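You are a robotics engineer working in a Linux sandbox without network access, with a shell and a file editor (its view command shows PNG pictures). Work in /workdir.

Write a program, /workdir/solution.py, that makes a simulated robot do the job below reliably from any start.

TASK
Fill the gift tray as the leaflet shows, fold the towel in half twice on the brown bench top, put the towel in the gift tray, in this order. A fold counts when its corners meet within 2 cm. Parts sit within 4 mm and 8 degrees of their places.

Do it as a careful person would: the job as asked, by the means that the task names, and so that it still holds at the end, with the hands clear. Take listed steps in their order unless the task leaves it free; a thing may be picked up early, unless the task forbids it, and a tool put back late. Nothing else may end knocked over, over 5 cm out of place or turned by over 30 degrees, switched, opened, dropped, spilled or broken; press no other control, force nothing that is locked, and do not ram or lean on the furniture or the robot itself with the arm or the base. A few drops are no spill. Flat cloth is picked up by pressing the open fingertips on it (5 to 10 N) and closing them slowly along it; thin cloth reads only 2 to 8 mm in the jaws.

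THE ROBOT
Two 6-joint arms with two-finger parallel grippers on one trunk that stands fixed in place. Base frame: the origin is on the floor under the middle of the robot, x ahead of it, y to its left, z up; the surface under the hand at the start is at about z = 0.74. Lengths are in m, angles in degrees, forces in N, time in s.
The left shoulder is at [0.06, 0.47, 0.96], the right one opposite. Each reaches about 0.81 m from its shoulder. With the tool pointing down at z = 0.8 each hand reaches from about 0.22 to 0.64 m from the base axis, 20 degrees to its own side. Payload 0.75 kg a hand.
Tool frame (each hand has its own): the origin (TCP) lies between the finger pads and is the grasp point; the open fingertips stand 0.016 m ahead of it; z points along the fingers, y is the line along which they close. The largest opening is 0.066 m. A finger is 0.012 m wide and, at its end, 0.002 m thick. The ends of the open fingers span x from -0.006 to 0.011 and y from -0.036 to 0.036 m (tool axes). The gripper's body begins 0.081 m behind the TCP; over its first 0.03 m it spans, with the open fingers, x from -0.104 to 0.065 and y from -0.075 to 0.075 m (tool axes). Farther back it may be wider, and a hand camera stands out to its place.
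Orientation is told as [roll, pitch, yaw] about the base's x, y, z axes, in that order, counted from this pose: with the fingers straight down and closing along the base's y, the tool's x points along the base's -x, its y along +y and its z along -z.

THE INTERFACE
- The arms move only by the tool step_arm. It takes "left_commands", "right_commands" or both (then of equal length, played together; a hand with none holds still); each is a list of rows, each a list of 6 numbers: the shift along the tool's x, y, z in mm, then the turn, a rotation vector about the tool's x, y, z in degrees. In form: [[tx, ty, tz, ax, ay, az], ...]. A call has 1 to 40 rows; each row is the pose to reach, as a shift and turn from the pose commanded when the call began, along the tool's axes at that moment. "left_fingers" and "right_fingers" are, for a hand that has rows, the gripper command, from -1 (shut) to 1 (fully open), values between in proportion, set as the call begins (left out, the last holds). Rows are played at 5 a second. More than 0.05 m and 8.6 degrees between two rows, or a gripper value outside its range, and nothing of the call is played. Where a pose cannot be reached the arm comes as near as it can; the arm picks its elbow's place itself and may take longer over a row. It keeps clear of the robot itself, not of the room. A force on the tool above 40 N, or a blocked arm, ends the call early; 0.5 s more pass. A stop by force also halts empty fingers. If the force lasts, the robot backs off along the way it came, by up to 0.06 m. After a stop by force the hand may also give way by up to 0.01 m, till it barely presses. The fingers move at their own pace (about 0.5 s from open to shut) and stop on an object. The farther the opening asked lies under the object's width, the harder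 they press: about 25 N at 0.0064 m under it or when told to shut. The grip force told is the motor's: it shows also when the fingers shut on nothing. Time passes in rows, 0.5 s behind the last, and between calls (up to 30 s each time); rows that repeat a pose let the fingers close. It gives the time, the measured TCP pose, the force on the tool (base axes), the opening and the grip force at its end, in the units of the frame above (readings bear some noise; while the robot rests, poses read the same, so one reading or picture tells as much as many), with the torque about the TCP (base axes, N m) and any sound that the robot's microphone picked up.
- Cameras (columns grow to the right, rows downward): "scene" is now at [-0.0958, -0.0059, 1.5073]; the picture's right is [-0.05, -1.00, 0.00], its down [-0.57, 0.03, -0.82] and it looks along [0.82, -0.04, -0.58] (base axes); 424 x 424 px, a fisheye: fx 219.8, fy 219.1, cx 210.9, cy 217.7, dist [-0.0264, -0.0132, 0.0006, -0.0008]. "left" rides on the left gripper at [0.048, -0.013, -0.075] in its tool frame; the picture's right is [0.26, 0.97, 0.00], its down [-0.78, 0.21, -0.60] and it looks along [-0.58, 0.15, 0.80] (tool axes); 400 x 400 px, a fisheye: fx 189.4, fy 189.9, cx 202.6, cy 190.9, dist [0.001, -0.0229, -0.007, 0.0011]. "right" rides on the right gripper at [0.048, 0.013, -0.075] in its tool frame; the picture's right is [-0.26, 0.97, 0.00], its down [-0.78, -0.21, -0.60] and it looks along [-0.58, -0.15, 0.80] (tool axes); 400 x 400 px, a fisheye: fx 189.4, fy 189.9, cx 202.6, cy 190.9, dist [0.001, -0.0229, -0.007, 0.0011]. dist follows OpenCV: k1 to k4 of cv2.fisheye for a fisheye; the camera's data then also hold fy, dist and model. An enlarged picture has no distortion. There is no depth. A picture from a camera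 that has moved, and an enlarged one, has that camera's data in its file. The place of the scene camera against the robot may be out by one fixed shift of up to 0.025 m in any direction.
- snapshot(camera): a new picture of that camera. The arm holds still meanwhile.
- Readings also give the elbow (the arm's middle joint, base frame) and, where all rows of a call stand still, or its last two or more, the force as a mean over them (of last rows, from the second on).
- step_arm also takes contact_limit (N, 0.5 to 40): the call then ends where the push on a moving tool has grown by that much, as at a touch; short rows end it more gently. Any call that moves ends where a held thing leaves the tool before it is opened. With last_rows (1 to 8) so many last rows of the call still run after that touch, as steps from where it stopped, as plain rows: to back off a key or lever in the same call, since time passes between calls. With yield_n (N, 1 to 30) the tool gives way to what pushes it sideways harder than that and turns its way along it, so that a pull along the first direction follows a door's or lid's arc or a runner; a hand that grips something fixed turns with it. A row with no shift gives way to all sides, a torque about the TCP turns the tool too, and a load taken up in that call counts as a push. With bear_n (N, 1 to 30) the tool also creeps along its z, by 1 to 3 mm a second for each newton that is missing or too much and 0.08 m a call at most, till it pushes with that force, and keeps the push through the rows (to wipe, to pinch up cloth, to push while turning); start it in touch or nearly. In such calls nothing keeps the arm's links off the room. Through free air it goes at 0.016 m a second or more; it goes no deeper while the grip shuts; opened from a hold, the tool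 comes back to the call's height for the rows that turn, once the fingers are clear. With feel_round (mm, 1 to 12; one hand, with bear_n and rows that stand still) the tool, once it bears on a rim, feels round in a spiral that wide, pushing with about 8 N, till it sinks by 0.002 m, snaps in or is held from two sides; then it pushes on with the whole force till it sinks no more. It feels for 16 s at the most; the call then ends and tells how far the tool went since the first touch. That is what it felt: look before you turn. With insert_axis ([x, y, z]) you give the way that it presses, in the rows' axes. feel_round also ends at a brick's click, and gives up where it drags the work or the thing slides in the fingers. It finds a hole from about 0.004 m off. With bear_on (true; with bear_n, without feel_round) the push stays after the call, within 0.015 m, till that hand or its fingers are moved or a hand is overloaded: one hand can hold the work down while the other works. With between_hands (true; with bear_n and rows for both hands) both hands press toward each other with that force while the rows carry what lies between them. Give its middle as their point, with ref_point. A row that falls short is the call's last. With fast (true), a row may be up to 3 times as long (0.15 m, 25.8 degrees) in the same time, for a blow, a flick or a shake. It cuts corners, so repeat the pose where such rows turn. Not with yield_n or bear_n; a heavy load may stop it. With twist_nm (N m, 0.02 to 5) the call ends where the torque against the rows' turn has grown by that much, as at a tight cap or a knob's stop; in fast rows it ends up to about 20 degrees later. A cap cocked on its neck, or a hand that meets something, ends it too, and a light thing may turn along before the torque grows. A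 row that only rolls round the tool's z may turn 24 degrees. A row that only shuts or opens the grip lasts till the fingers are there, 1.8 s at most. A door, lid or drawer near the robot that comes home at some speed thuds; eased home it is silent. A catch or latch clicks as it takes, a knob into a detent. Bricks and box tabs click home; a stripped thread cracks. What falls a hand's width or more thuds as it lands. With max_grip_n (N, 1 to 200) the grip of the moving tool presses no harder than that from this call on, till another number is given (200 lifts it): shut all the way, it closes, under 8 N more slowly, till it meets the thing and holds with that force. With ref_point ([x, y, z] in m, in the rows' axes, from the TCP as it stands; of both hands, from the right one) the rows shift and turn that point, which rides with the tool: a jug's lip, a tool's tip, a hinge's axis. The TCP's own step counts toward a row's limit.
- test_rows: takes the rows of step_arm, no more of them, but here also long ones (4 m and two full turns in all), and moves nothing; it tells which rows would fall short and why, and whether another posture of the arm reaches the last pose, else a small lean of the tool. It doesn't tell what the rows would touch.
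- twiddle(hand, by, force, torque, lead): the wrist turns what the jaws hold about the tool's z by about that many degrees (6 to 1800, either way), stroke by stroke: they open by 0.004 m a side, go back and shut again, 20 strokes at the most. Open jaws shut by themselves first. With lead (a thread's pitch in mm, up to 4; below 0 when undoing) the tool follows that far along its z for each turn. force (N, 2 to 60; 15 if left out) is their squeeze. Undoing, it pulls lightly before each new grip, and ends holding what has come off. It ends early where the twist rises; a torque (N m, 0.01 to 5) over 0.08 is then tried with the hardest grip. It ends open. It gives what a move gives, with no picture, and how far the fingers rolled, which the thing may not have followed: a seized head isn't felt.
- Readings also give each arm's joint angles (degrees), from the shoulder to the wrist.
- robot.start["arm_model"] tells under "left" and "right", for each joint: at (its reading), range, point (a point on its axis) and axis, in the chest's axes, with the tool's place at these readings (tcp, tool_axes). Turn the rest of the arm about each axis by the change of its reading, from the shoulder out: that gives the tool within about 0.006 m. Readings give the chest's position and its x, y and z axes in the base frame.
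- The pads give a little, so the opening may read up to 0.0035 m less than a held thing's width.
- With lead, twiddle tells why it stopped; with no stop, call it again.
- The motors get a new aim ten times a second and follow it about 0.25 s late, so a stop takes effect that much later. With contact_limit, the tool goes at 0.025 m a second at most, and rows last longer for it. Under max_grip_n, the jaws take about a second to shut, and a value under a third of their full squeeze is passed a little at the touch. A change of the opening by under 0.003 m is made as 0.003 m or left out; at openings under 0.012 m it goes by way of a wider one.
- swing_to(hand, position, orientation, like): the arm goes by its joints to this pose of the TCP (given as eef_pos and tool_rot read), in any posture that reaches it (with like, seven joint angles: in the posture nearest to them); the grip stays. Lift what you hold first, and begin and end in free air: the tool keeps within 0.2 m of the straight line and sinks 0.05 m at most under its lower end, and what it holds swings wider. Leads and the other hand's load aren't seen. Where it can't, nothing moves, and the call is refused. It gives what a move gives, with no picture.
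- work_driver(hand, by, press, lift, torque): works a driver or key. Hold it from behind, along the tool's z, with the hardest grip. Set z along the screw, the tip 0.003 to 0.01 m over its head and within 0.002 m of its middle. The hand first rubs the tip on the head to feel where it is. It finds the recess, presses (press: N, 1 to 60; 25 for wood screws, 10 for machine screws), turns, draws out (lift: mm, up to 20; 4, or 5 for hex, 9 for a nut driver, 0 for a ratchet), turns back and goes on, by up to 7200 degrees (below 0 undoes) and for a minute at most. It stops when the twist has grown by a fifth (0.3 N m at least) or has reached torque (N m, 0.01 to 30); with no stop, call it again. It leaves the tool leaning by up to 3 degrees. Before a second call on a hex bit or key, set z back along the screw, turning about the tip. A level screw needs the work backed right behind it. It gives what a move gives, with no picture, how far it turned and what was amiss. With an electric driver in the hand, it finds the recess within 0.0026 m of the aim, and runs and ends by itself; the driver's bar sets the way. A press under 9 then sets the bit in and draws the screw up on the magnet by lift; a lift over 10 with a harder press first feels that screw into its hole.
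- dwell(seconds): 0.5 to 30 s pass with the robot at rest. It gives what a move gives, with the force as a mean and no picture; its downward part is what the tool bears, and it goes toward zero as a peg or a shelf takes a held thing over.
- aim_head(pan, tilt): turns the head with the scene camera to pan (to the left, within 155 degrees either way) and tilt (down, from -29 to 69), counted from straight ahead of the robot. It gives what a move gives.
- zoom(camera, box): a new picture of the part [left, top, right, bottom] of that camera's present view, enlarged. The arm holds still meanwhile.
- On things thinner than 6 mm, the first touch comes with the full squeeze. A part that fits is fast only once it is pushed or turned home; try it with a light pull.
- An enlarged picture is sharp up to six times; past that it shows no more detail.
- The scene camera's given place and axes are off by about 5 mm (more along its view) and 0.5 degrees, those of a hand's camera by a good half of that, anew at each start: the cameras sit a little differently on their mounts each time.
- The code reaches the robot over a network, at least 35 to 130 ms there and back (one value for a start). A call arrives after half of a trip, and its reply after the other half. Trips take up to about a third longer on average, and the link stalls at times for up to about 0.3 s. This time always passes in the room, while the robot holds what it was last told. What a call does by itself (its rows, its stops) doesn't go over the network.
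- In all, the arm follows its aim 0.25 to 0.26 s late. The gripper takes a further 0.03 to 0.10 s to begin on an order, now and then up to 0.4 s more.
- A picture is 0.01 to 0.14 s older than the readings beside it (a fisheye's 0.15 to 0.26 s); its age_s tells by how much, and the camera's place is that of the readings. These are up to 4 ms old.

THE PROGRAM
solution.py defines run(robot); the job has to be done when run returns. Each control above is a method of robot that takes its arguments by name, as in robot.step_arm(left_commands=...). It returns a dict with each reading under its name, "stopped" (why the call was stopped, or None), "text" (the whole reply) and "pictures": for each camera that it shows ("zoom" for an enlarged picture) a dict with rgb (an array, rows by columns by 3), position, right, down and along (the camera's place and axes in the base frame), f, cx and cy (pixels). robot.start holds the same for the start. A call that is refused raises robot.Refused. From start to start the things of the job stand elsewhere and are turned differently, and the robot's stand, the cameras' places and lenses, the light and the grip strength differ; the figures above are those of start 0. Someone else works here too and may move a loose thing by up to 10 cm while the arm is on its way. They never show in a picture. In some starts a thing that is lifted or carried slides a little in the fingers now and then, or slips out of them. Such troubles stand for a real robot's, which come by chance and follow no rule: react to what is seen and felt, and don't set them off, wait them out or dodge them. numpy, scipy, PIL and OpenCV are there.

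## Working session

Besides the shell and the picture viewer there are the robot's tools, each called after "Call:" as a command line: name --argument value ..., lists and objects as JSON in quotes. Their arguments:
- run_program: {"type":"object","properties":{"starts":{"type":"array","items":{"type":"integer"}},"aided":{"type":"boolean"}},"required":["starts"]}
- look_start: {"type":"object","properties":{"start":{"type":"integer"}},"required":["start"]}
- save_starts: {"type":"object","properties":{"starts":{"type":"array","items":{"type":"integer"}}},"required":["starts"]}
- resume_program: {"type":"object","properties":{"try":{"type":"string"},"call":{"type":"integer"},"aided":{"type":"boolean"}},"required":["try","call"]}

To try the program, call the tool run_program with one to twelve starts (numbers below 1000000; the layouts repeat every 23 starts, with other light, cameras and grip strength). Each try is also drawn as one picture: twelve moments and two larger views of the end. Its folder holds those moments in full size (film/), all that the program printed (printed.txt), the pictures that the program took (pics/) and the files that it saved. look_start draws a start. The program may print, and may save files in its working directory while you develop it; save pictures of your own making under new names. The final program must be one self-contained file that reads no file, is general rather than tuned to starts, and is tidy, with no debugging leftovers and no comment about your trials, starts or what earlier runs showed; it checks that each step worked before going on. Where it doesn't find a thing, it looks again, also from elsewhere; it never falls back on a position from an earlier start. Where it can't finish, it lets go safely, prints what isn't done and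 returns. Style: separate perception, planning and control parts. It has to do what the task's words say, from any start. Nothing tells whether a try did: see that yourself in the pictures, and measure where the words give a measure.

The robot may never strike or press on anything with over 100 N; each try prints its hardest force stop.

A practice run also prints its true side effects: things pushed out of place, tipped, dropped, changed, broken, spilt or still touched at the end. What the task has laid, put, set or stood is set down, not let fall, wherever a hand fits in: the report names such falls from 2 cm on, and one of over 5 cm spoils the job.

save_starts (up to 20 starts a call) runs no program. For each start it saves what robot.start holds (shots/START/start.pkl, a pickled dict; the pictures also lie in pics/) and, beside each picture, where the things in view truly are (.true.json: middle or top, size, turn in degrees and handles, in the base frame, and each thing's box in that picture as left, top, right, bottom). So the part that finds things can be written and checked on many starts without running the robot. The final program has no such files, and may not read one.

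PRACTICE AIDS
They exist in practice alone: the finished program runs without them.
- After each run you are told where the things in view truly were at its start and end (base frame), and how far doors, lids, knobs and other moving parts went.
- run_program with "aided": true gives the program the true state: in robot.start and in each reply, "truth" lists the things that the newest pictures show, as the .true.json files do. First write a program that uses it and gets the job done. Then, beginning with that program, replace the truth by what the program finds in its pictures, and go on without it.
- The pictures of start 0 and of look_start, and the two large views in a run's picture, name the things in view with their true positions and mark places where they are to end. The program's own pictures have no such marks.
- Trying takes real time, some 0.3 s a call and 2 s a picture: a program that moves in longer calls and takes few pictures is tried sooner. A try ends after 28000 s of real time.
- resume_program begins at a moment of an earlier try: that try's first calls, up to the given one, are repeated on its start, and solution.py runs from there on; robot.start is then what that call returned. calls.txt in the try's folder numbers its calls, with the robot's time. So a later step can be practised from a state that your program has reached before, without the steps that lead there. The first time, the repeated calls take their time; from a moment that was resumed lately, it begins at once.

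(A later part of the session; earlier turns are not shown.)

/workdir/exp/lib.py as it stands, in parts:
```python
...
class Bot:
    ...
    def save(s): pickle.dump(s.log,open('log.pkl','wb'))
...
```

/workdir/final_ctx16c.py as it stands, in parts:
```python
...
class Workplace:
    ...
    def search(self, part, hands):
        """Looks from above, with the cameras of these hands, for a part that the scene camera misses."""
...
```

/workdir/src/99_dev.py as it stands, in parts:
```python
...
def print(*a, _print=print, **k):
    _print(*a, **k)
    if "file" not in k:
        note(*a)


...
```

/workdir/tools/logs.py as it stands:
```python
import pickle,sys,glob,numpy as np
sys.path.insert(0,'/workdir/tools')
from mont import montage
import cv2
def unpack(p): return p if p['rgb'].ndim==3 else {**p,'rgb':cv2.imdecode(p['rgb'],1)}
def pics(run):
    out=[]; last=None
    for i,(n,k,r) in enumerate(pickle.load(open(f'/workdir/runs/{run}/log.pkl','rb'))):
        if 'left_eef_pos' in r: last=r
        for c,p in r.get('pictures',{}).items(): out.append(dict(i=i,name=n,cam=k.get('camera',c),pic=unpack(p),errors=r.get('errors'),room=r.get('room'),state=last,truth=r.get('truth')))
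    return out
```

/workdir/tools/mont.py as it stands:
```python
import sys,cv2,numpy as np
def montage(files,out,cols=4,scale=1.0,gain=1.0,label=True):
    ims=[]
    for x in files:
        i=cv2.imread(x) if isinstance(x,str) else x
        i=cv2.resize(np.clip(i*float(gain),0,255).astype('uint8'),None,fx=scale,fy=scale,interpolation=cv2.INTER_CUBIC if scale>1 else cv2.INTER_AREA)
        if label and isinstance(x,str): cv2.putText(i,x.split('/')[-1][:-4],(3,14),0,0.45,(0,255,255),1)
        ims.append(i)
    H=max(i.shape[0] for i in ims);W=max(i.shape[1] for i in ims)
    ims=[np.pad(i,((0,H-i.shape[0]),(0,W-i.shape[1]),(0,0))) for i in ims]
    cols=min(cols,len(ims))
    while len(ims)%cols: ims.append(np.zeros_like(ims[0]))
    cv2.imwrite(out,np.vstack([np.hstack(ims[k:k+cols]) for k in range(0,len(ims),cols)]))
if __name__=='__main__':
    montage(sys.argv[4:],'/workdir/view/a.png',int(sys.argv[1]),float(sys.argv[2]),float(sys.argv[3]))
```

View /workdir/view/a.png

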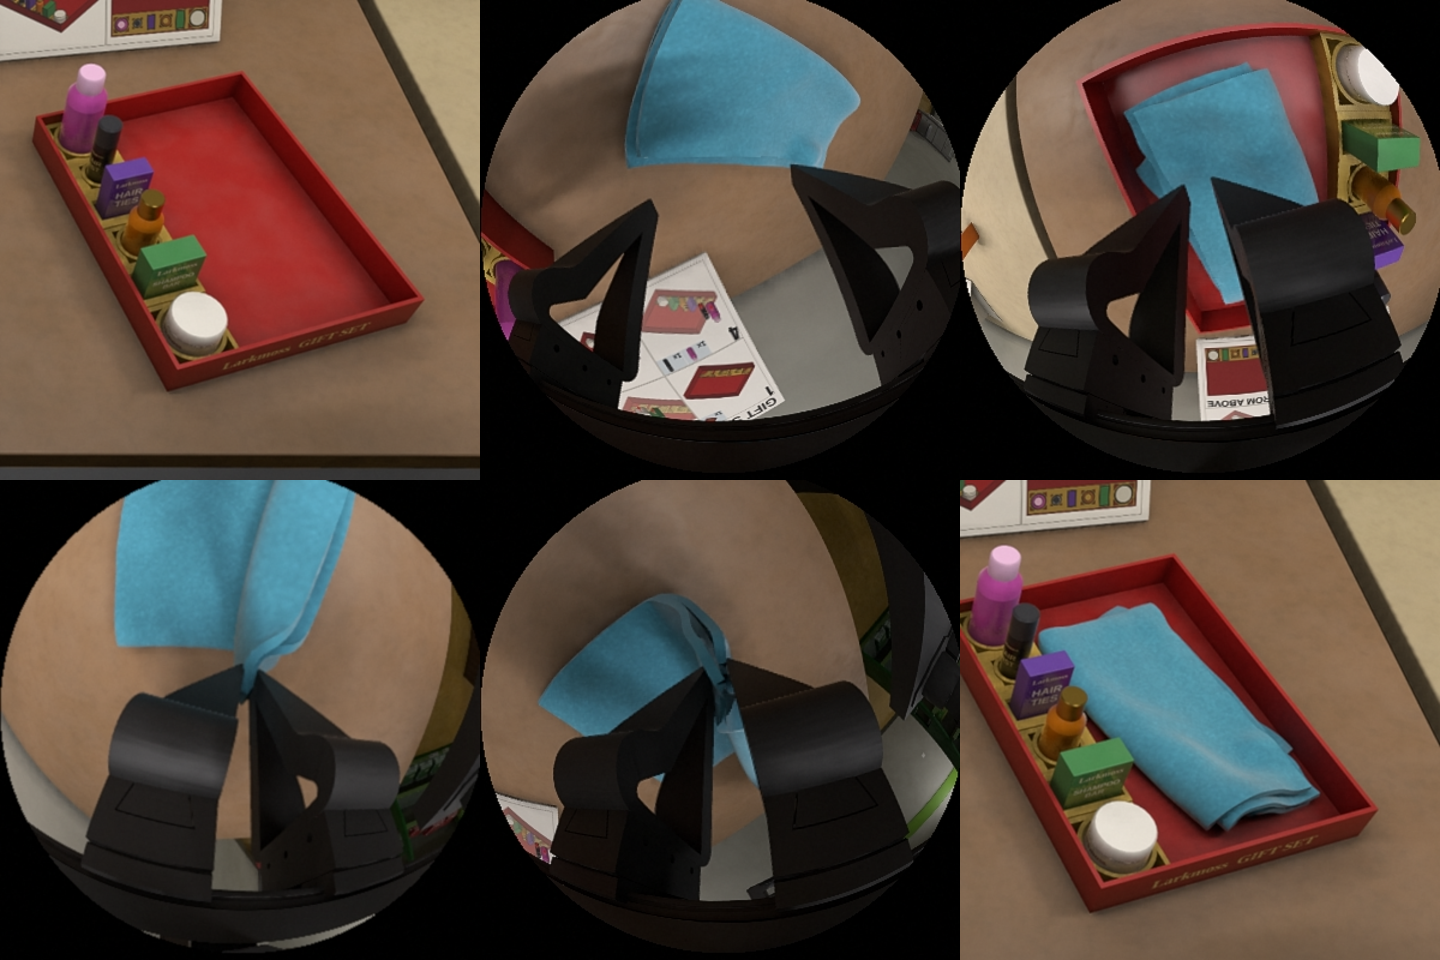

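```bash
cd /workdir; ls runs/106_start176/pics | grep png | tail -36 | tr '\n' ' '; cat src/37_cloth.py
```

```text
220_scene.png 223_right.png 232_right.png 235_right.png 239_right.png 251_right.png 253_scene.png 254_zoom.png 257_left.png 269_right.png 273_right.png 286_zoom.png 289_left.png 291_right.png 298_scene.png 299_zoom.png 314_scene.png 315_zoom.png 318_right.png 332_left.png 350_scene.png 351_zoom.png 352_scene.png 353_zoom.png 354_scene.png 355_zoom.png 356_scene.png 357_zoom.png 358_scene.png 359_zoom.png 360_scene.png 361_zoom.png 362_scene.png 363_zoom.png 364_scene.png 365_zoom.png 

# ======================================================================================
# Perception: the towel
# ======================================================================================

TOWEL_WIDTH, FOLD_WIDTH = 0.252, 0.126
SQUARE, PACKET = (0.246, 0.260), (0.252, 0.138)


@dataclass
class Line:
    """A straight stretch of an outline, with the cloth on its left."""
    point: np.ndarray
    way: np.ndarray

    @property
    def inward(self):
        return np.cross(UP, self.way)

    def crossing(self, other):
        along = cross2(other.point - self.point, other.way) / cross2(self.way, other.way)
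        return self.point + along * self.way


def fit_line(points, way):
    """The line through most of the points that runs roughly along `way`."""
    weights = np.ones(len(points))
    for softness in (0.006, 0.003, 0.002, 0.002):
        line = Line(weights @ points / weights.sum(), way)
        along, across = (points - line.point) @ way, (points - line.point) @ line.inward
        slope = (weights * along) @ across / ((weights * along) @ along + 1e-9)
        way = unit(way + slope * line.inward)
        weights = 1.0 / (1.0 + ((across - slope * along) / softness) ** 2)
    return Line(line.point, way)


@dataclass
class Corner:
    """A corner of an outline, with the bearings along which the outline comes and goes."""
    point: np.ndarray
    coming: float
    going: float
    index: int

    @property
    def inward(self):
        return self.going + np.pi / 2 - wrap(self.going - self.coming) / 2

    @property
    def skew(self):
        return abs(wrap(self.going - self.coming - np.pi / 2))


@dataclass
class Hem:
    """A short edge of the towel from corner to corner, with the cloth on its left."""
    start: np.ndarray
    end: np.ndarray

    @property
    def middle(self):
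        return (self.start + self.end) / 2

    @property
    def length(self):
        return float(np.linalg.norm(self.end - self.start))

    @property
    def facing(self):
        """The bearing from the edge into the cloth."""
        return wrap(bearing(self.end - self.start) + np.pi / 2)

    @property
    def site(self):
        return frame(self.middle, about_z(self.facing))


@dataclass
class Sheet:
    """The folded towel's corners, counter-clockwise from the left one of its short edges."""
    corners: np.ndarray

    @property
    def yaw(self):
        return bearing(self.corners[2:].mean(0) - self.corners[:2].mean(0))

    @property
    def pose(self):
        return frame(self.corners.mean(0), about_z(self.yaw))

    @property
    def right_side(self):
        """The frame at the near right corner whose x points to the far right one."""
        return frame(self.corners[1], about_z(bearing(self.corners[2] - self.corners[1])))

    @property
    def sides(self):
        return np.linalg.norm(self.corners - np.roll(self.corners, -1, axis=0), axis=1)

    def moved_to(self, pose):
        return Sheet(apply(pose @ inverse(self.pose), self.corners))

    def fits(self, size):
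        """Whether it is a rectangle of about this length and width."""
        diagonals = np.linalg.norm(self.corners[:2] - self.corners[2:], axis=1)
        return np.abs(self.sides - np.tile(size[::-1], 2)).max() < 0.022 and np.ptp(diagonals) < 0.03


class Outline:
    """The outline, counter-clockwise, of the towel's largest patch or of that `near` a point.

    It is taken to lie `height` over the bench, and is `sure` where nothing hides its outside.
    """

    CELL, STEP = 0.0015, 0.002
    LOW, HIGH = np.array([0.10, -0.80]), np.array([0.95, 0.85])

    def __init__(self, view, height=0.004, near=None):
        xs, ys = (np.arange(low, high, self.CELL) for low, high in zip(self.LOW, self.HIGH))
        grid = np.stack(np.broadcast_arrays(xs, ys[:, None], BENCH_Z + height), -1).astype(np.float32)
        at = view.project(grid)
        seen = np.uint8(sample(view.open, at) > 0.99)
        cloth = np.uint8(sample(view.colour("blue"), at) > 0.3) * seen
        cloth = cv2.morphologyEx(cv2.morphologyEx(cloth, cv2.MORPH_OPEN, disc(1)), cv2.MORPH_CLOSE, disc(2))
        contours = cv2.findContours(cloth, cv2.RETR_EXTERNAL, cv2.CHAIN_APPROX_NONE)[0]
        contour = max((each for each in contours if cv2.contourArea(each) * self.CELL ** 2 > 0.0006),
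                      key=cv2.contourArea if near is None else lambda each: cv2.pointPolygonTest(
                          each, ((near[:2] - self.LOW) / self.CELL).tolist(), True),
                      default=np.zeros((1, 1, 2), np.int32))
        self.area = cv2.contourArea(contour) * self.CELL ** 2
        shade = cv2.GaussianBlur(np.log(sample(view.rgb.sum(2), at) + 0.01), (0, 0), 2.0)
        self.relief = np.hypot(*np.gradient(shade)) / self.CELL
        cells = contour[::-1 if cv2.contourArea(contour, True) < 0 else 1, 0].astype(float)
        cells = gaussian_filter1d(cells, 1.5, axis=0, mode="wrap")
        marks = np.r_[0.0, np.cumsum(np.linalg.norm(np.roll(cells, -1, axis=0) - cells, axis=1))]
        steps = np.arange(0.0, marks[-1] + 1e-9, self.STEP / self.CELL)
        cells = np.array([np.interp(steps, marks, np.r_[column, column[0]]) for column in cells.T]).T
        self.points = np.c_[self.LOW + cells * self.CELL, np.full(len(cells), BENCH_Z)]
        self.sure = sample(cv2.erode(seen, disc(3)), cells[None])[0] > 0

    def side(self, start, end, reach=0.015):
        """The line of the outline that runs near the way between two points, or None."""
        guess = Line((start + end) / 2, unit((end - start) * [1.0, 1.0, 0.0]))
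        ways = unit(np.roll(self.points, -3, axis=0) - np.roll(self.points, 3, axis=0))
        offsets = self.points - guess.point
        near = (self.sure & (np.abs(offsets @ guess.way) < np.linalg.norm(end - start) / 2)
                & (np.abs(offsets @ guess.inward) < reach) & (ways @ guess.way > 0.85))
        return fit_line(self.points[near], guess.way) if near.sum() >= 6 else None

    def corners(self, leg=0.03):
        """The corners that are about square."""
        count, span = len(self.points), int(leg / self.STEP)
        coming = self.points - np.roll(self.points, span, axis=0)
        going = np.roll(coming, -span, axis=0)
        turns = np.arctan2(cross2(coming, going), np.sum(coming * going, axis=1))
        peaks = (turns > 0.8) & (turns == maximum_filter1d(turns, 2 * span + 1, mode="wrap"))
        corners = []
        for index in np.flatnonzero(peaks):
            legs = [(index + sign * np.arange(3, span + 4)) % count for sign in (-1, 1)]
            if all(self.sure[each[:span * 2 // 3]].all() for each in legs):
                first, second = (fit_line(self.points[each[self.sure[each]]], unit(way[index]))
                                 for each, way in zip(legs, (coming, going)))
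                corners.append(Corner(first.crossing(second), bearing(first.way),
                                      bearing(second.way), index))
        return [corner for corner in corners if corner.skew < 0.6
                and np.linalg.norm(corner.point - self.points[corner.index]) < 0.015]

    def stacked_corner(self, point, inward, doubt):
        """Where the sides of a square corner near a point meet, whatever steps its layers make; or None."""
        coming, going = heading(inward + np.pi / 4), heading(inward - np.pi / 4)
        sides = [self.side(point + 0.08 * coming, point, doubt),
                 self.side(point, point + 0.08 * going, doubt)]
        if any(side is None for side in sides) or cross2(sides[0].way, sides[1].way) < 0.9:
            return None
        return sides[0].crossing(sides[1])

    def roughness(self, points):
        """How steeply the cloth's shading changes at these points, which tells of creases."""
        return float(sample(self.relief, ((points[:, :2] - self.LOW) / self.CELL)[None]).mean())

    def is_rumpled(self):
        """Whether creases run all over the cloth."""
        mask = np.zeros(self.relief.shape, np.uint8)
        cv2.fillPoly(mask, [np.int32((self.points[:, :2] - self.LOW) / self.CELL)], 1)
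        relief = self.relief[cv2.erode(mask, disc(12)) > 0]
        return np.sum(relief > 3.2) > len(relief) / 2

    def hems(self, whole=True):
        """The stretches that may be a short edge with flat cloth behind it, the likeliest first.

        Each begins at a corner. Unless it is to be `whole`, the corner at its end may be tucked in.
        """
        found, corners = [], self.corners()
        for first in corners:
            ahead = np.roll(self.points, -first.index, axis=0)
            ends = [(each.point, (each.index - first.index) % len(ahead), 0.03 * each.skew)
                    for each in corners]
            ends += [(point, 85, 0.04) for point in ahead[85:86] if not whole]
            for end, count, doubt in ends:
                hem = Hem(first.point, end)
                if (0.19 if whole else 0.16) < hem.length < 0.28:
                    bulge = np.abs((ahead[:count] - hem.start) @ heading(hem.facing)).max()
                    rough = self.roughness(apply(hem.site, list(itertools.product(
                        np.linspace(0.02, 0.05, 7), np.linspace(-0.4, 0.4, 40) * hem.length, [0.0]))))
                    if bulge < 0.024 and rough < 10:
                        found.append((0.3 * abs(hem.length - TOWEL_WIDTH) + bulge + 0.03 * first.skew
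                                      + doubt + 0.01 * rough, hem))
        return [hem for _, hem in sorted(found, key=lambda each: each[0])]

    def sheet(self, yaw):
        """The quadrangle that the outline makes, taken as turned about by `yaw`; or None."""
        box = cv2.boxPoints(cv2.minAreaRect(np.float32(self.points[:, :2])))
        box = np.c_[box, np.full(4, BENCH_Z)]
        box = np.roll(box, -np.argmin((box + np.roll(box, -1, axis=0)) @ heading(yaw)), axis=0)
        sides = [self.side(a + 0.1 * (b - a), b + 0.1 * (a - b), 0.03)
                 for a, b in zip(box, np.roll(box, -1, axis=0))]
        if any(side is None for side in sides):
            return None
        return Sheet(np.array([sides[index - 1].crossing(side) for index, side in enumerate(sides)]))

    def overhang(self, corner):
        """How far a packet's loose side lies from the x of a frame at its loose corners, or None.

        The place of its fold tells that, as the corners themselves hide each other.
        """
        fold = self.side(*apply(corner, [[0.12, 0.14, 0.0], [0.0, 0.14, 0.0]]), 0.04)
        if fold is None:
            return None
        return apply(inverse(corner), fold.crossing(Line(corner[:3, 3], corner[:3, 1])))[1] - FOLD_WIDTH
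```

```bash
cd /workdir; python3 - <<'E'
from PIL import Image
import glob
fs=['299_zoom','315_zoom','318_right','332_left','351_zoom','365_zoom']
ims=[Image.open(f'runs/106_start176/pics/{f}.png').convert('RGB').resize((480,480)) for f in fs]
W=Image.new('RGB',(1440,960))
for i,im in enumerate(ims): W.paste(im,((i%3)*480,(i//3)*480))
W.save('view/a.png')
E
cat build.sh; cat src/99_dev.py
```

```text
cd /workdir && cat src/*.py "$@" > solution.py && python3 -c "import solution" && wc -l solution.py


# ---- development only ----
import pickle, traceback, time, zlib
np.set_printoptions(precision=1, suppress=True, linewidth=170)
DEV = {"log": [], "t": 0.0, "truth": {}}


def note(*a):
    print("[%d %.0fs]" % (len(DEV["log"]) - 1, DEV["t"]), *[round(float(x), 4) if isinstance(x, (float, np.floating)) else x for x in a], file=DEV.setdefault("file", None) or DEV.__setitem__("file", open("notes.txt", "w")) or DEV["file"], flush=True)


def print(*a, _print=print, **k):
    _print(*a, **k)
    if "file" not in k:
        note(*a)


def true_of(thing):
    t = DEV["truth"].get(getattr(thing, "name", "gift tray"))
    if t is None:
        return None
    return frame(np.array(t["centre"]) - thing.middle, about_z(np.radians(t["yaw"]))), t.get("tilt")


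def check(thing, pose):
    t = true_of(thing)
    if t:
        note("   truth-est", getattr(thing, "name", "tray"), (apply(t[0], thing.middle) - apply(pose, thing.middle)) * 1000,
             "" if getattr(thing, "round", False) else round(np.degrees(wrap(yaw_of(t[0]) - yaw_of(pose), np.pi)), 1), "tilt", t[1])


def check_seat(part):
    t, tr = true_of(part), true_of(TRAY)
    if t and tr:
        d = inverse(tr[0] @ TRAY.seat(part)) @ t[0]
        note("   true in seat", part.name, d[:3, 3] * 1000, "" if part.round else round(np.degrees(wrap(yaw_of(d), np.pi)), 1), "tilt", t[1])


def check_towel():
    t = DEV["truth"].get("towel")
    if t:
        note("   towel", (np.array(t["own_corners"]) * 1000 - [0, 0, 740]).round().astype(int).tolist())


def check_folds():
    t = DEV["truth"].get("towel")
    if t:
        c = np.array(t["own_corners"])[:, :2] * 1000
        note("   GAPS 14 23 | 12 34 13 24", [round(np.linalg.norm(c[a] - c[b])) for a, b in ((0, 3), (1, 2), (0, 1), (2, 3), (0, 2), (1, 3))], "open", t.get("lies_open"), "top", t.get("top_z"))


def stat(f, tag, yaw):
    f.eyes.close_up("scene", f.eyes.around(TRAY, 0.05) if tag in ("land3", "end") else box_corners((0.24, -0.15, 0.74), (0.66, 0.3, 0.8)))
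    t = DEV["truth"].get("towel")
    if t:
        c = np.array(t["own_corners"]) - [0, 0, BENCH_Z]
        if "order" not in DEV and tag in ("land1", "square", "packet"):
            local = c @ about_z(yaw)
            if tag == "packet":
                DEV["order"] = list(np.argsort(c[:, 2])[[3, 0, 1, 2]])
            else:
                left, right = np.argsort(-local[:, 1]).reshape(2, 2)
                left, right = left[np.argsort(c[left, 2])], right[np.argsort(c[right, 2])]
                DEV["order"] = [left[0], right[0], right[1], left[1]]
        c = c[DEV.get("order", [0, 1, 2, 3])]
        mm = lambda v: (np.asarray(v) @ about_z(yaw) * 1000).round().astype(int).tolist()
        o = c[1] * [1, 1, 0]
        note("STAT", tag, round(np.degrees(yaw)), "c2", (c[1] * 1000).round().astype(int).tolist(), "c1", mm(c[0] - o), "c3", mm(c[2] - o), "c4", mm(c[3] - o), "tips", [mm(f.hands.tips(h) - o - BENCH_Z * UP) for h in HANDS if f.hands.tips(h)[2] < 0.95], [f.arms.opening(h) for h in HANDS],
             "gaps", [round(1000 * np.linalg.norm((c[a] - c[b])[:2])) for a, b in ((0, 3), (1, 2), (0, 1), (2, 3), (0, 2), (1, 3))])


def check_all(place):
    for k, v in place.calibration.errors.items():
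        note("calib", k, np.r_[np.degrees(v[:6]), v[6:12] * 1000, np.degrees(v[12:])] if len(v) > 6 else v * 1000)
    for thing, pose in place.room.poses.items():
        if thing is not LEAFLET:
            check(thing, pose)


class Logged:
    def __init__(self, robot):
        self.robot, self.start, self.Refused = robot, robot.start, robot.Refused
        self.keep("start", {}, robot.start)

    def keep(self, name, kw, r):
        DEV["t"] = r.get("time_s", DEV["t"])
        for t in r.get("truth") or []:
            if "centre" in t:
                DEV["truth"][t["name"]] = t
        r = dict(r)
        r["pictures"] = {c: {**p, "rgb": cv2.imencode(".png", np.asarray(p["rgb"]))[1]} for c, p in r.get("pictures", {}).items()}
        if DEV.get("place"):
            r["errors"] = {k: v.copy() for k, v in DEV["place"].calibration.errors.items()}
            r["command"] = {k: v.copy() for k, v in DEV["place"].arms.command.items()}
            r["extra"] = copy.deepcopy(DEV.get("extra"))
            r["room"] = {getattr(k, "name", "tray"): v.copy() for k, v in DEV["place"].room.poses.items()}
        DEV["log"].append((name, kw, r))

    def __getattr__(self, name):
        def call(**kw):
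            r = getattr(self.robot, name)(**kw)
            self.keep(name, copy.deepcopy(kw), r)
            return r
        return call


_init = Workplace.__init__


def _logged_init(self, robot):
    _init(self, robot)
    DEV["place"] = self


Workplace.__init__ = _logged_init
_run = run


def resumed(robot):
    state = RESUME[min(RESUME, key=lambda k: abs(k[0] - robot.start["time_s"]) + 1000 * np.abs(np.subtract(k[1], robot.start["left_eef_pos"])).sum())]
    DEV["log"][0][2]["base"] = state
    robot.start = {**robot.start, "pictures": {c: robot.snapshot(camera=c)["pictures"][c] for c in ("scene", *HANDS)}}
    place = Workplace(robot)
    place.calibration.mounts, place.calibration.errors = state["mounts"], state["errors"]
    named = {"tray": TRAY, **{p.name: p for p in (*PARTS, LEAFLET)}}
    place.room.poses = {named[k]: v for k, v in state["room"].items() if k in named}
    place.eyes.balances = dict(state["balances"])
    place.room.seated = [p for p in PARTS if p in place.room.poses and np.linalg.norm(difference(place.room.poses[p], place.room.poses[TRAY] @ TRAY.seat(p))[:3]) < 0.015]
    if state.get("command"):
        place.arms.command = dict(state["command"])
        for hand in HANDS:
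            place.arms._learn(hand)
    DEV["extra"] = state.get("extra") or {}
    place.room.bench_edge = spot_bench_edge(place.eyes.glance("scene"))
    return place


def run(robot):
    t0 = time.time()
    try:
        if robot.start["time_s"] > 1:
            experiment(resumed(Logged(robot)))
        else:
            _run(Logged(robot))
    except Exception:
        print(" | ".join(l.strip()[20:] if "File" in l else l for l in traceback.format_exc().splitlines() if "File" in l or not l.startswith(" "))[-300:])
    finally:
        note("real", time.time() - t0, "cpu", time.process_time())
        pickle.dump(DEV["log"], open("log.pkl", "wb"))
```

View /workdir/view/a.png

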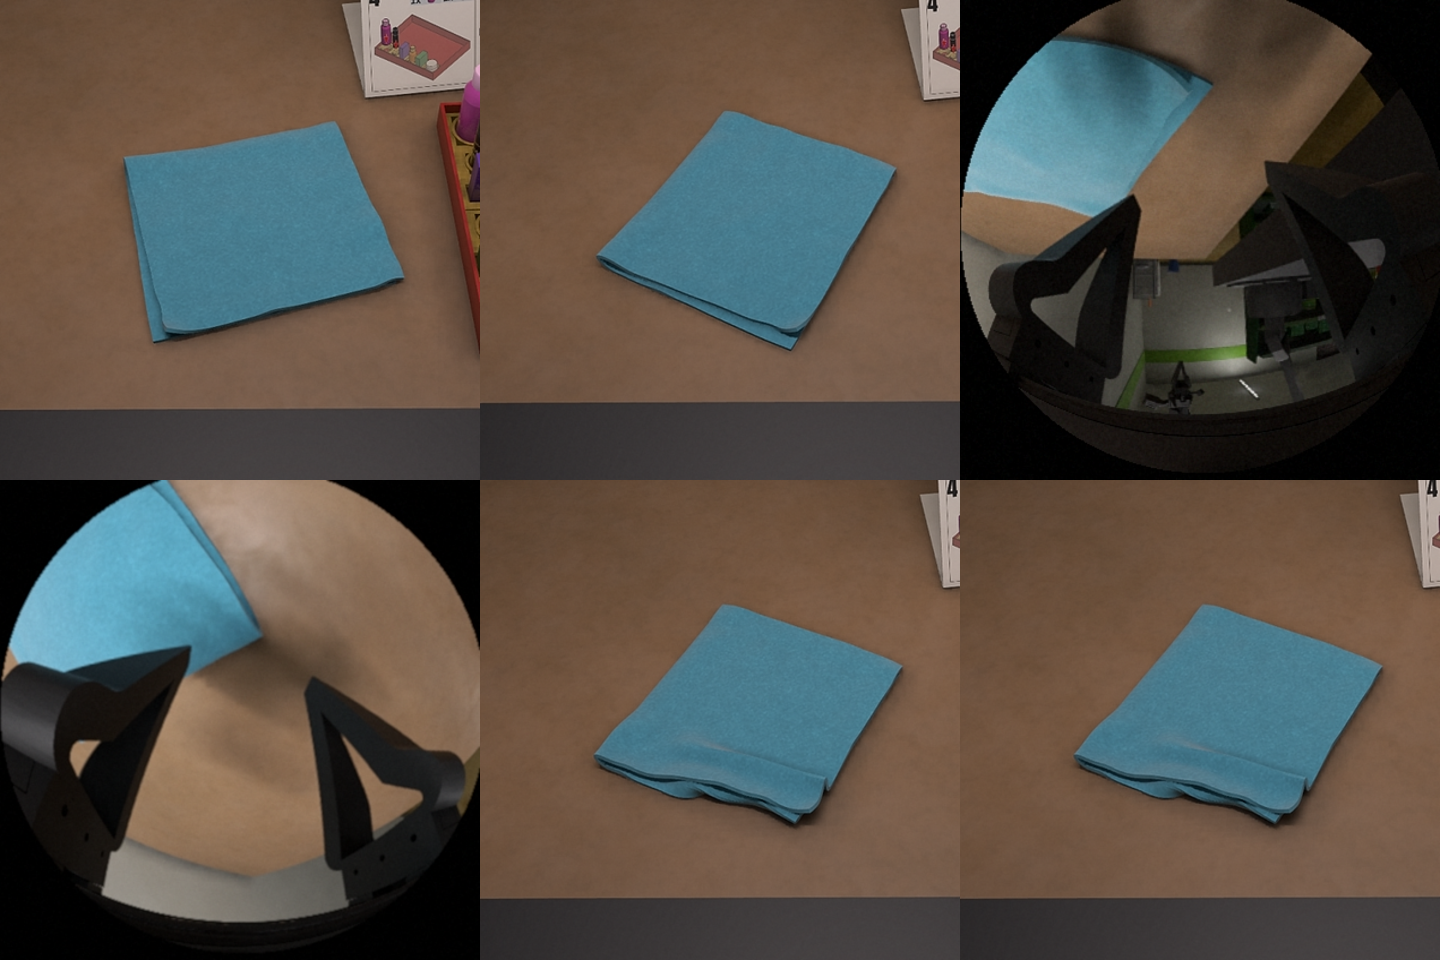

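```bash
cd /workdir; grep -n "STAT\|pinched\|Setback\|  at\|pressed" runs/105_start174/notes.txt | cut -c1-250 | tail -60
```

```text
263:[290 523s]   pressed left -0.9818 [-2.4  1.4 -0.2] tilt 3.989 reach 31.1785
264:[291 526s]   pinched left 0.0036
265:[294 534s]   at [(29, 0.0025, [266, 72, 19])]
273:[305 556s]   pressed right -0.0368 [-1.4 -0.7 -2.4] tilt 12.6364 reach 6.7215
274:[306 558s]   pinched right 0.0029
275:[310 571s]   at [(17, 0.0025, [225, 112, 502]), (8, 0.0025, [283, -100, 506])]
276:[312 581s]   at [(18, 0.0025, [560, 209, 229]), (18, 0.0025, [621, -2, 229])]
280:[314 586s]   at [(26, 0.0025, [410, 164, 119]), (18, 0.0025, [466, -59, 120])]
285:[319 593s]   at [(34, 0.0025, [339, 144, 19]), (21, 0.0025, [396, -81, 19])]
286:[320 593s] STAT land1 17 c2 [376, -91, 3] c1 [3, 255, 3] c3 [27, 0, 25] c4 [37, 235, 36] tips [[34, 235, 19], [23, 4, 19]] [0.0025, 0.0025] gaps [39, 27, 255, 235, 256, 238]
287:[323 599s]   at [(36, 0.0335, [323, 151, 110]), (25, 0.0335, [389, -97, 107])]
290:[327 607s] STAT square 17 c2 [377, -91, 3] c1 [0, 255, 3] c3 [14, -6, 20] c4 [11, 243, 18] tips [] [0.0335, 0.0335] gaps [16, 15, 255, 250, 262, 244]
298:[336 651s]   at [(19, 0.0122, [434, 258, 8]), (7, 0.0122, [511, 60, 6])]
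299:[337 654s]   at [(33, 0.0122, [432, 264, 66]), (7, 0.0122, [510, 56, 60])]
302:[342 664s] STAT square 65 c2 [533, -5, 3] c1 [-1, 256, 3] c3 [12, -8, 17] c4 [9, 244, 18] tips [] [0.0122, 0.0122] gaps [16, 14, 256, 252, 264, 244]
309:[350 691s]   pressed right 2.4423 [ 2.6  0.2 -3. ] tilt 30.6286 reach 12.9506
310:[354 704s]   pinched right 0.004
316:[363 721s]   pressed left -1.476 [-2.4  0.7  1.7] tilt 4.0353 reach 25.0372
317:[364 723s]   pinched left 0.0043
318:[367 726s] STAT nipped 65 c2 [523, 5, 3] c1 [26, 223, 9] c3 [11, -8, 15] c4 [22, 221, 30] tips [[233, 229, 18], [23, 215, 7]] [0.0043, 0.004] gaps [4, 14, 224, 229, 231, 222]
319:[368 732s]   at [(13, 0.0036, [430, 54, 95]), (27, 0.004, [506, 249, 94])]
320:[372 747s]   at [(9, 0.0324, [322, 108, 90]), (31, 0.0331, [406, 326, 107])]
321:[372 747s] Setback: a layer of the towel slipped from the fingers.
324:[379 762s] STAT square 68 c2 [534, 1, 3] c1 [13, 252, 9] c3 [12, -7, 15] c4 [21, 246, 18] tips [] [0.0331, 0.0324] gaps [10, 14, 253, 253, 260, 247]
331:[387 790s]   pressed right 1.4659 [ 1.4  0.6 -3.4] tilt 33.5599 reach 10.6753
332:[391 798s]   pinched right 0.0047
338:[400 815s]   pressed left -1.0895 [-1.3  0.7  1.4] tilt 4.0353 reach 23.8387
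339:[401 818s]   pinched left 0.0047
340:[404 820s] STAT nipped 68 c2 [530, 13, 3] c1 [34, 222, 26] c3 [11, -5, 12] c4 [36, 221, 33] tips [[233, 230, 17], [34, 215, 4]] [0.0043, 0.0047] gaps [3, 12, 225, 228, 229, 224]
341:[405 827s]   at [(11, 0.0043, [425, 49, 94]), (26, 0.0043, [489, 240, 93])]
346:[410 830s] STAT raised 71 c2 [570, -1, 3] c1 [13, 147, 115] c3 [11, -2, 13] c4 [10, 142, 119] tips [[203, 154, 94], [2, 153, 94]] [0.0043, 0.0043] gaps [6, 12, 147, 144, 149, 142]
347:[411 836s]   at [(10, 0.0043, [538, 24, 26]), (18, 0.004, [580, 218, 25])]
348:[412 836s] STAT land2 71 c2 [571, -1, 3] c1 [19, 30, 47] c3 [11, -2, 12] c4 [13, 28, 52] tips [[210, 62, 25], [13, 39, 26]] [0.004, 0.0043] gaps [6, 12, 35, 30, 33, 30]
349:[415 843s]   at [(10, 0.0331, [549, 9, 113])]
350:[416 843s] STAT free 71 c2 [571, -1, 3] c1 [-3, 11, 19] c3 [11, -2, 11] c4 [0, 0, 10] tips [[211, 62, 24], [3, 24, 113]] [0.004, 0.0331] gaps [11, 12, 11, 12, 19, 0]
351:[418 848s]   at [(5, 0.0122, [549, 56, 17])]
352:[419 852s]   at [(5, 0.0122, [546, 33, 79])]
353:[422 858s]   at [(19, 0.0331, [594, 226, 114])]
356:[427 869s] STAT packet 78 c2 [570, -2, 3] c1 [-10, 15, 17] c3 [11, -5, 12] c4 [2, -1, 10] tips [] [0.0331, 0.0122] gaps [20, 12, 18, 10, 29, 2]
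366:[436 890s]   pressed right -0.4229 [ 1.1  0.1 -1.4] tilt 35.6062 reach 5.5496
367:[441 901s]   pinched right 0.0104
368:[444 903s] STAT scooped 78 c2 [550, 35, 4] c1 [-9, 12, 29] c3 [1, -12, 39] c4 [2, -5, 29] tips [[6, 17, 10]] [0.0331, 0.0101] gaps [20, 12, 15, 7, 26, 5]
369:[445 907s]   at [(3, 0.0097, [533, 73, 132])]
370:[446 907s] STAT lifted 78 c2 [548, 64, 124] c1 [-13, 12, 148] c3 [-4, -13, 158] c4 [-3, -6, 149] tips [[5, 17, 132]] [0.0331, 0.0097] gaps [20, 14, 17, 8, 26, 6]
371:[447 913s]   at [(15, 0.0094, [535, 75, 380])]
372:[449 925s]   at [(34, 0.009, [319, -244, 258])]
373:[450 925s] STAT carried 153 c2 [340, -239, 265] c1 [25, 17, 282] c3 [34, -11, 273] c4 [25, -2, 271] tips [] [0.0331, 0.009] gaps [19, 36, 30, 13, 29, 26]
374:[451 934s]   at [(19, 0.009, [616, -312, 17])]
375:[452 934s] STAT land3 153 c2 [637, -305, 20] c1 [23, 8, 45] c3 [30, -13, 36] c4 [23, -3, 31] tips [[16, 16, 17]] [0.0331, 0.009] gaps [11, 33, 24, 12, 22, 23]
376:[455 940s]   at [(19, 0.0331, [622, -304, 103])]
377:[456 940s] STAT in 153 c2 [674, -278, 7] c1 [-7, 12, 18] c3 [12, -6, 12] c4 [0, 1, 13] tips [[35, 46, 103]] [0.0331, 0.0331] gaps [13, 14, 14, 14, 27, 1]
383:[463 954s] STAT end 153 c2 [674, -278, 7] c1 [-7, 12, 18] c3 [12, -6, 12] c4 [0, 1, 13] tips [] [0.0331, 0.0122] gaps [13, 14, 14, 14, 27, 1]
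```

```bash
cd /workdir; for d in runs/105_* runs/101_* runs/100_* runs/099_* runs/098_* runs/99_* runs/98_*; do [ -f $d/notes.txt ] && python3 - "$d" <<'E'
import sys,re
d=sys.argv[1]; L=open(d+'/notes.txt').read().splitlines()
out=[]
for l in L:
    m=re.search(r'pinched (\w+) ([\d.]+)',l)
    if m: out.append('%s%.1f'%(m[1][0],1000*float(m[2])))
    m=re.search(r'STAT (nipped|raised|land2|scooped|lifted|carried|land3).*\[([\d.]+), ([\d.]+)\] gaps',l)
    if m: out.append('%s:%.1f'%(m[1][:4],1000*float(m[3])))
    if 'Setback' in l and ('towel' in l): out.append('SB')
print(d[5:],' '.join(out[2:]))
E
done
```

```text
105_start163 r7.8 l4.4 nipp:7.0 rais:6.7 land:6.7 r9.2 scoo:8.9 lift:8.9 carr:8.5 land:8.5
105_start164 r7.1 l4.7 nipp:6.5 rais:4.3 land:4.3 r10.9 scoo:10.9 lift:10.5 carr:9.9 land:9.9
105_start165 r6.9 l4.6 nipp:3.9 rais:3.9 land:3.9 r10.6 scoo:10.3 lift:9.9 carr:8.5 land:8.5
105_start166 r5.4 l4.9 nipp:5.1 rais:4.3 land:4.3 r12.4 scoo:12.4 lift:11.9 carr:11.1 land:11.1
105_start167 r8.0 l4.2 nipp:7.3 rais:7.0 land:6.6 r12.6 scoo:12.3 lift:12.3 carr:11.2 land:11.2
105_start168 r7.8 l5.9 nipp:7.0 rais:6.7 land:6.7 r9.6 scoo:9.2 lift:9.2 carr:8.9 land:8.9
105_start169 r7.6 l7.0 nipp:7.0 rais:6.7 land:6.4 r10.9 scoo:10.1 lift:10.1 carr:9.5 land:9.5
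105_start170 r7.6 l4.4 nipp:7.2 rais:6.8 land:6.8 r11.2 scoo:11.2 lift:10.8 carr:10.0 land:10.0
105_start171 r4.6 l4.9 nipp:4.6 rais:4.3 land:4.3 r12.2 scoo:11.9 lift:11.6 carr:10.7 land:10.7
105_start172 r8.4 l4.6 nipp:4.6 rais:4.2 land:4.2 r12.2 scoo:11.8 lift:11.8 carr:11.0 land:11.0
105_start173 r6.9 l6.9 nipp:6.3 rais:5.9 land:5.9 r9.2 scoo:8.9 lift:8.6 carr:7.9 land:7.9
105_start174 r4.0 l4.3 nipp:4.0 SB r4.7 l4.7 nipp:4.7 rais:4.3 land:4.3 r10.4 scoo:10.1 lift:9.7 carr:9.0 land:9.0
101_start138 r7.4 l4.6 nipp:7.0 rais:4.6 land:4.3 r10.6 scoo:10.4 lift:10.3 carr:9.5 land:9.4
101_start139 r6.5 l4.6 nipp:6.1 rais:6.1 land:5.7 r10.3 scoo:10.3 lift:9.9 carr:8.0 land:8.0
101_start140 r6.8 l6.5 nipp:6.5 rais:6.1 land:4.0 r11.2 scoo:10.8 lift:10.4 carr:9.0 land:9.0
101_start141 r4.6 l7.4 nipp:4.3 rais:3.8 land:4.1 r10.8 scoo:10.6 lift:10.1 carr:9.1 land:9.1
101_start142 r7.5 l4.5 nipp:6.9 rais:6.6 land:6.3 r8.7 scoo:8.4 lift:8.4 carr:8.1 land:8.1
101_start143 r6.5 l6.2 nipp:6.0 rais:5.9 land:5.9 r11.6 scoo:11.4 lift:11.2 carr:10.3 land:10.0
101_start144 r4.9 l6.7 nipp:4.9 rais:4.3 land:4.3 r11.3 scoo:11.0 lift:10.7 carr:9.3 land:9.3
101_start145 r7.8 l4.3 nipp:7.7 rais:7.0 land:7.0 r8.3 scoo:8.2 lift:8.2 carr:7.1 land:7.0
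101_start146 r6.5 l4.3 nipp:6.5 rais:6.1 land:5.8 r10.8 scoo:10.4 lift:10.4 carr:9.4 land:9.4
101_start147 r7.2 l4.2 nipp:6.8 rais:6.2 land:6.2 r11.6 scoo:11.6 lift:11.4 carr:10.8 land:10.0
101_start148 r7.7 l5.0 nipp:7.1 rais:7.1 land:6.8 r12.1 scoo:10.9 lift:10.9 carr:9.6 land:9.9
101_start149 r4.8 l4.6 nipp:4.4 rais:4.0 land:4.0 r8.6 scoo:8.4 lift:8.4 carr:7.8 land:7.6
100_start117 r6.2 l5.0 nipp:5.0 rais:4.5 land:4.5 r10.9 scoo:10.4 lift:10.4 carr:9.8 land:9.8
100_start119 r6.2 l6.2 nipp:4.4 rais:4.1 land:4.1 r10.7 scoo:10.3 lift:10.1 carr:8.4 land:8.3
100_start121 r7.7 l4.7 nipp:6.8 rais:6.5 land:6.5 r12.7 scoo:12.4 lift:12.1 carr:11.5 land:11.2
100_start122 
100_start124 r4.9 l7.5 nipp:4.7 rais:4.4 land:4.4 r10.7 scoo:10.1 lift:9.9 carr:9.6 land:9.1
100_start128 r6.5 l4.8 nipp:6.0 rais:5.5 land:5.5 r10.3 scoo:10.1 lift:10.1 carr:9.8 land:9.6
100_start129 r6.5 l4.4 nipp:6.2 rais:6.0 land:5.7 r10.1 scoo:9.6 lift:9.6 carr:9.4 land:9.4
100_start130 r4.8 l4.8 nipp:4.5 rais:4.2 land:4.2 r11.5 scoo:11.5 lift:11.2 carr:10.2 land:10.2
100_start131 r4.4 l6.2 nipp:4.4 rais:4.2 land:3.9 r9.6 scoo:9.4 lift:9.4 carr:8.6 land:8.6
100_start135 
100_start137 r5.4 l6.7 nipp:5.3 rais:5.1 land:5.1 r9.1 scoo:8.8 lift:8.6 carr:8.3 land:8.3
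100_start150 r7.2 l4.7 nipp:6.8 rais:4.0 land:4.0 r10.4 scoo:10.1 lift:9.7 carr:9.4 land:9.4
099_start115 r7.0 l4.8 nipp:6.7 rais:6.3 land:5.9 r10.4 scoo:10.0 lift:9.6 carr:9.2 land:9.2
099_start116 r7.7 l8.3 nipp:7.1 rais:4.2 land:4.2 r13.0 scoo:12.7 lift:12.4 carr:11.1 land:10.9
099_start118 r6.1 l4.4 nipp:5.8 rais:5.4 land:5.1 r10.5 scoo:10.5 lift:10.5 carr:9.5 land:9.5
099_start120 r7.6 l6.3 nipp:7.3 rais:6.9 land:6.9 r12.5 scoo:12.5 lift:12.2 carr:11.6 land:11.6
099_start123 r7.8 l4.3 nipp:7.5 rais:6.9 land:6.8 r12.0 scoo:11.7 lift:11.6 carr:10.8 land:10.3
099_start125 r7.0 l7.5 nipp:4.0 rais:3.8 land:3.6 r11.4 scoo:11.1 lift:10.9 carr:10.4 land:10.1
099_start126 r7.8 l5.0 nipp:7.1 rais:6.4 land:6.7 r10.3 scoo:10.0 lift:9.7 carr:8.6 land:8.5
099_start127 r6.1 l4.6 nipp:4.2 rais:3.8 land:3.8 r9.9 scoo:9.5 lift:9.1 carr:8.4 land:8.4
099_start132 r7.8 l7.0 nipp:7.2 rais:6.5 land:6.5 r9.7 scoo:9.5 lift:9.2 carr:8.7 land:8.7
099_start133 r7.0 l6.8 nipp:6.7 rais:4.0 land:4.2 r11.8 scoo:11.6 lift:11.6 carr:10.6 land:10.6
099_start134 r8.4 l4.6 nipp:7.3 rais:4.2 land:4.2 r9.8 scoo:9.8 lift:9.5 carr:8.8 land:8.8
099_start136 r4.2 l4.4 nipp:4.2 rais:3.8 land:3.8 r10.8 scoo:10.5 lift:10.3 carr:9.7 land:9.7
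098_start81 
```

```bash
cd /workdir; cat tools/dev.py | head -60; python3 - <<'E'
from PIL import Image
im=Image.open('runs/106_start176/pics/351_zoom.png').convert('RGB'); print(im.size)
a=im.crop((80,190,360,330)).resize((1400,700),Image.BICUBIC); a.save('view/a.png')
E
sed -n 262,310p runs/106_start176/calls.txt | tr '\n' ';'
```

```text
import glob,sys,pickle,time,json
sys.path.insert(0,'/workdir/tools')
exec(''.join(open(f).read() for f in sorted(glob.glob('/workdir/src/*.py'))))
del print
def note(*a): print("    ",*[round(float(x),4) if isinstance(x,(float,np.floating)) else x for x in a])
from logs import pics
from mont import montage
np.set_printoptions(precision=1,suppress=True,linewidth=170)
NAMED={p.name:p for p in (*PARTS,LEAFLET)}; NAMED['tray']=TRAY
def true_pose(truth,name):
    for t in truth:
        if t['name']==name and 'centre' in t: return frame(t['centre'][:2]+[t['foot_top_z'][0]],about_z(np.radians(t['yaw'])))
def show(view,k=1.0,gain=110):
    im=np.clip(view.rgb[...,::-1]*gain*(0.5+0.5*view.open[...,None]),0,255).astype(np.uint8); return cv2.resize(im,None,fx=k,fy=k,interpolation=cv2.INTER_CUBIC)
def dot(im,u,k,col,r=14):
    if np.all(np.abs(u)<3000): cv2.circle(im,tuple((((np.asarray(u)+.5)*k-.5)*16).astype(int)),r,col,-1,cv2.LINE_AA,4)
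def draw(view,items,k=1.0,im=None):
    if im is None: im=show(view,k)
    for model,pose in items:
        e=model.edges(apply(inverse(pose),view.eye)); sc=min(2,np.sqrt(view.focal[0]/190))
        for u in view.project(apply(pose,e.points)): dot(im,u,k,(255,0,255))
        P,px,n,_=match_edges(view,model,pose,2.5*sc); u=view.project(apply(pose,P)) if len(P) else []
        for a,b,c in zip(u,px,n):
            dot(im,a,k,(0,255,0) if abs((a-b)@c)<.9*sc else (255,255,0))
    return im
class Replay:
    """Rebuilds the program's state at a picture of a logged run."""
    def __init__(s,run):
        s.P=pics(run); s.start={**s.P[0]['state'],'pictures':{p['cam']:p['pic'] for p in s.P if p['i']<=3*('base' in s.P[0]['state'])}}; s.Refused=Exception; s.place=Workplace(s)
        s.bal={}
        base=s.P[0]['state'].get('base')
        if base:
            s.place.calibration.mounts=base['mounts']; s.bal=dict(base['balances']); s.place.eyes.balances=dict(s.bal); return
        for p in s.P[3:]:
            if p['name']=='snapshot' and p['cam'] not in s.bal: s.at(p['i']); s.bal[p['cam']]=s.place.eyes.balances[p['cam']]=s.view.balance
    def at(s,i):
        p=s.p=[p for p in s.P if p['i']==i][0]; pl=s.place
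        pl.calibration.errors=p['errors']; pl.arms.readings=p['state']; pl.room.poses={NAMED[k]:v for k,v in p['room'].items() if k in NAMED}
        s.view=pl.eyes._view(p['cam'],p['pic']); s.truth={t['name']:t for t in p['truth'] or [] if 'centre' in t}
        return s.view
    def true(s,part):
        t=s.truth[getattr(part,'name','gift tray')]; return frame(np.array(t['centre'])-part.middle,about_z(np.radians(t['yaw'])))
def plan_image(view,z=0.744,k=0.001,box=(0.15,0.75,-0.2,0.6)):
    xs=np.arange(box[1],box[0],-k); ys=np.arange(box[3],box[2],-k)
    g=np.stack(np.broadcast_arrays(xs[:,None],ys,z),-1)
    return sample(show(view),view.project(g)), lambda p: np.array([(box[3]-p[1])/k,(box[1]-p[0])/k])
class Shot:
    def __init__(s,k):
        s.start=pickle.load(open(f'/workdir/shots/{k}/start.pkl','rb')); s.Refused=Exception; s.place=Workplace(s)
        s.view=s.place.eyes._view('scene',s.start['pictures']['scene'])
        s.truth={t['name']:t for t in json.load(open(f'/workdir/shots/{k}/pics/000_scene.true.json'))['things']}
(424, 424)
262 488.6 s zoom;263 500.7 s step_arm;264 502.7 s step_arm;265 504.8 s step_arm;266 506.8 s step_arm;267 514.9 s step_arm;268 516.9 s step_arm;269 518.9 s step_arm;270 520.9 s step_arm;271 529.0 s step_arm;272 531.9 s step_arm;273 540.6 s step_arm;274 542.7 s step_arm;275 542.8 s snapshot;276 543.1 s zoom;277 556.7 s step_arm;278 557.8 s dwell;279 558.0 s snapshot;280 560.5 s step_arm;281 562.6 s step_arm;282 564.6 s step_arm;283 566.6 s step_arm;284 568.7 s step_arm;285 570.7 s step_arm;286 572.7 s step_arm;287 579.5 s step_arm;288 581.0 s step_arm;289 581.8 s swing_to;290 586.9 s step_arm;291 588.0 s dwell;292 588.1 s snapshot;293 590.2 s step_arm;294 592.3 s step_arm;295 594.3 s step_arm;296 596.3 s step_arm;297 598.8 s step_arm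;298 600.2 s step_arm;299 601.0 s swing_to;300 608.0 s step_arm;301 615.2 s step_arm;302 617.5 s step_arm;303 618.9 s step_arm;304 622.8 s step_arm;305 625.4 s step_arm;306 628.0 s step_arm;307 636.7 s step_arm;308 638.1 s step_arm;309 638.3 s snapshot;310 638.5 s zoom;
```

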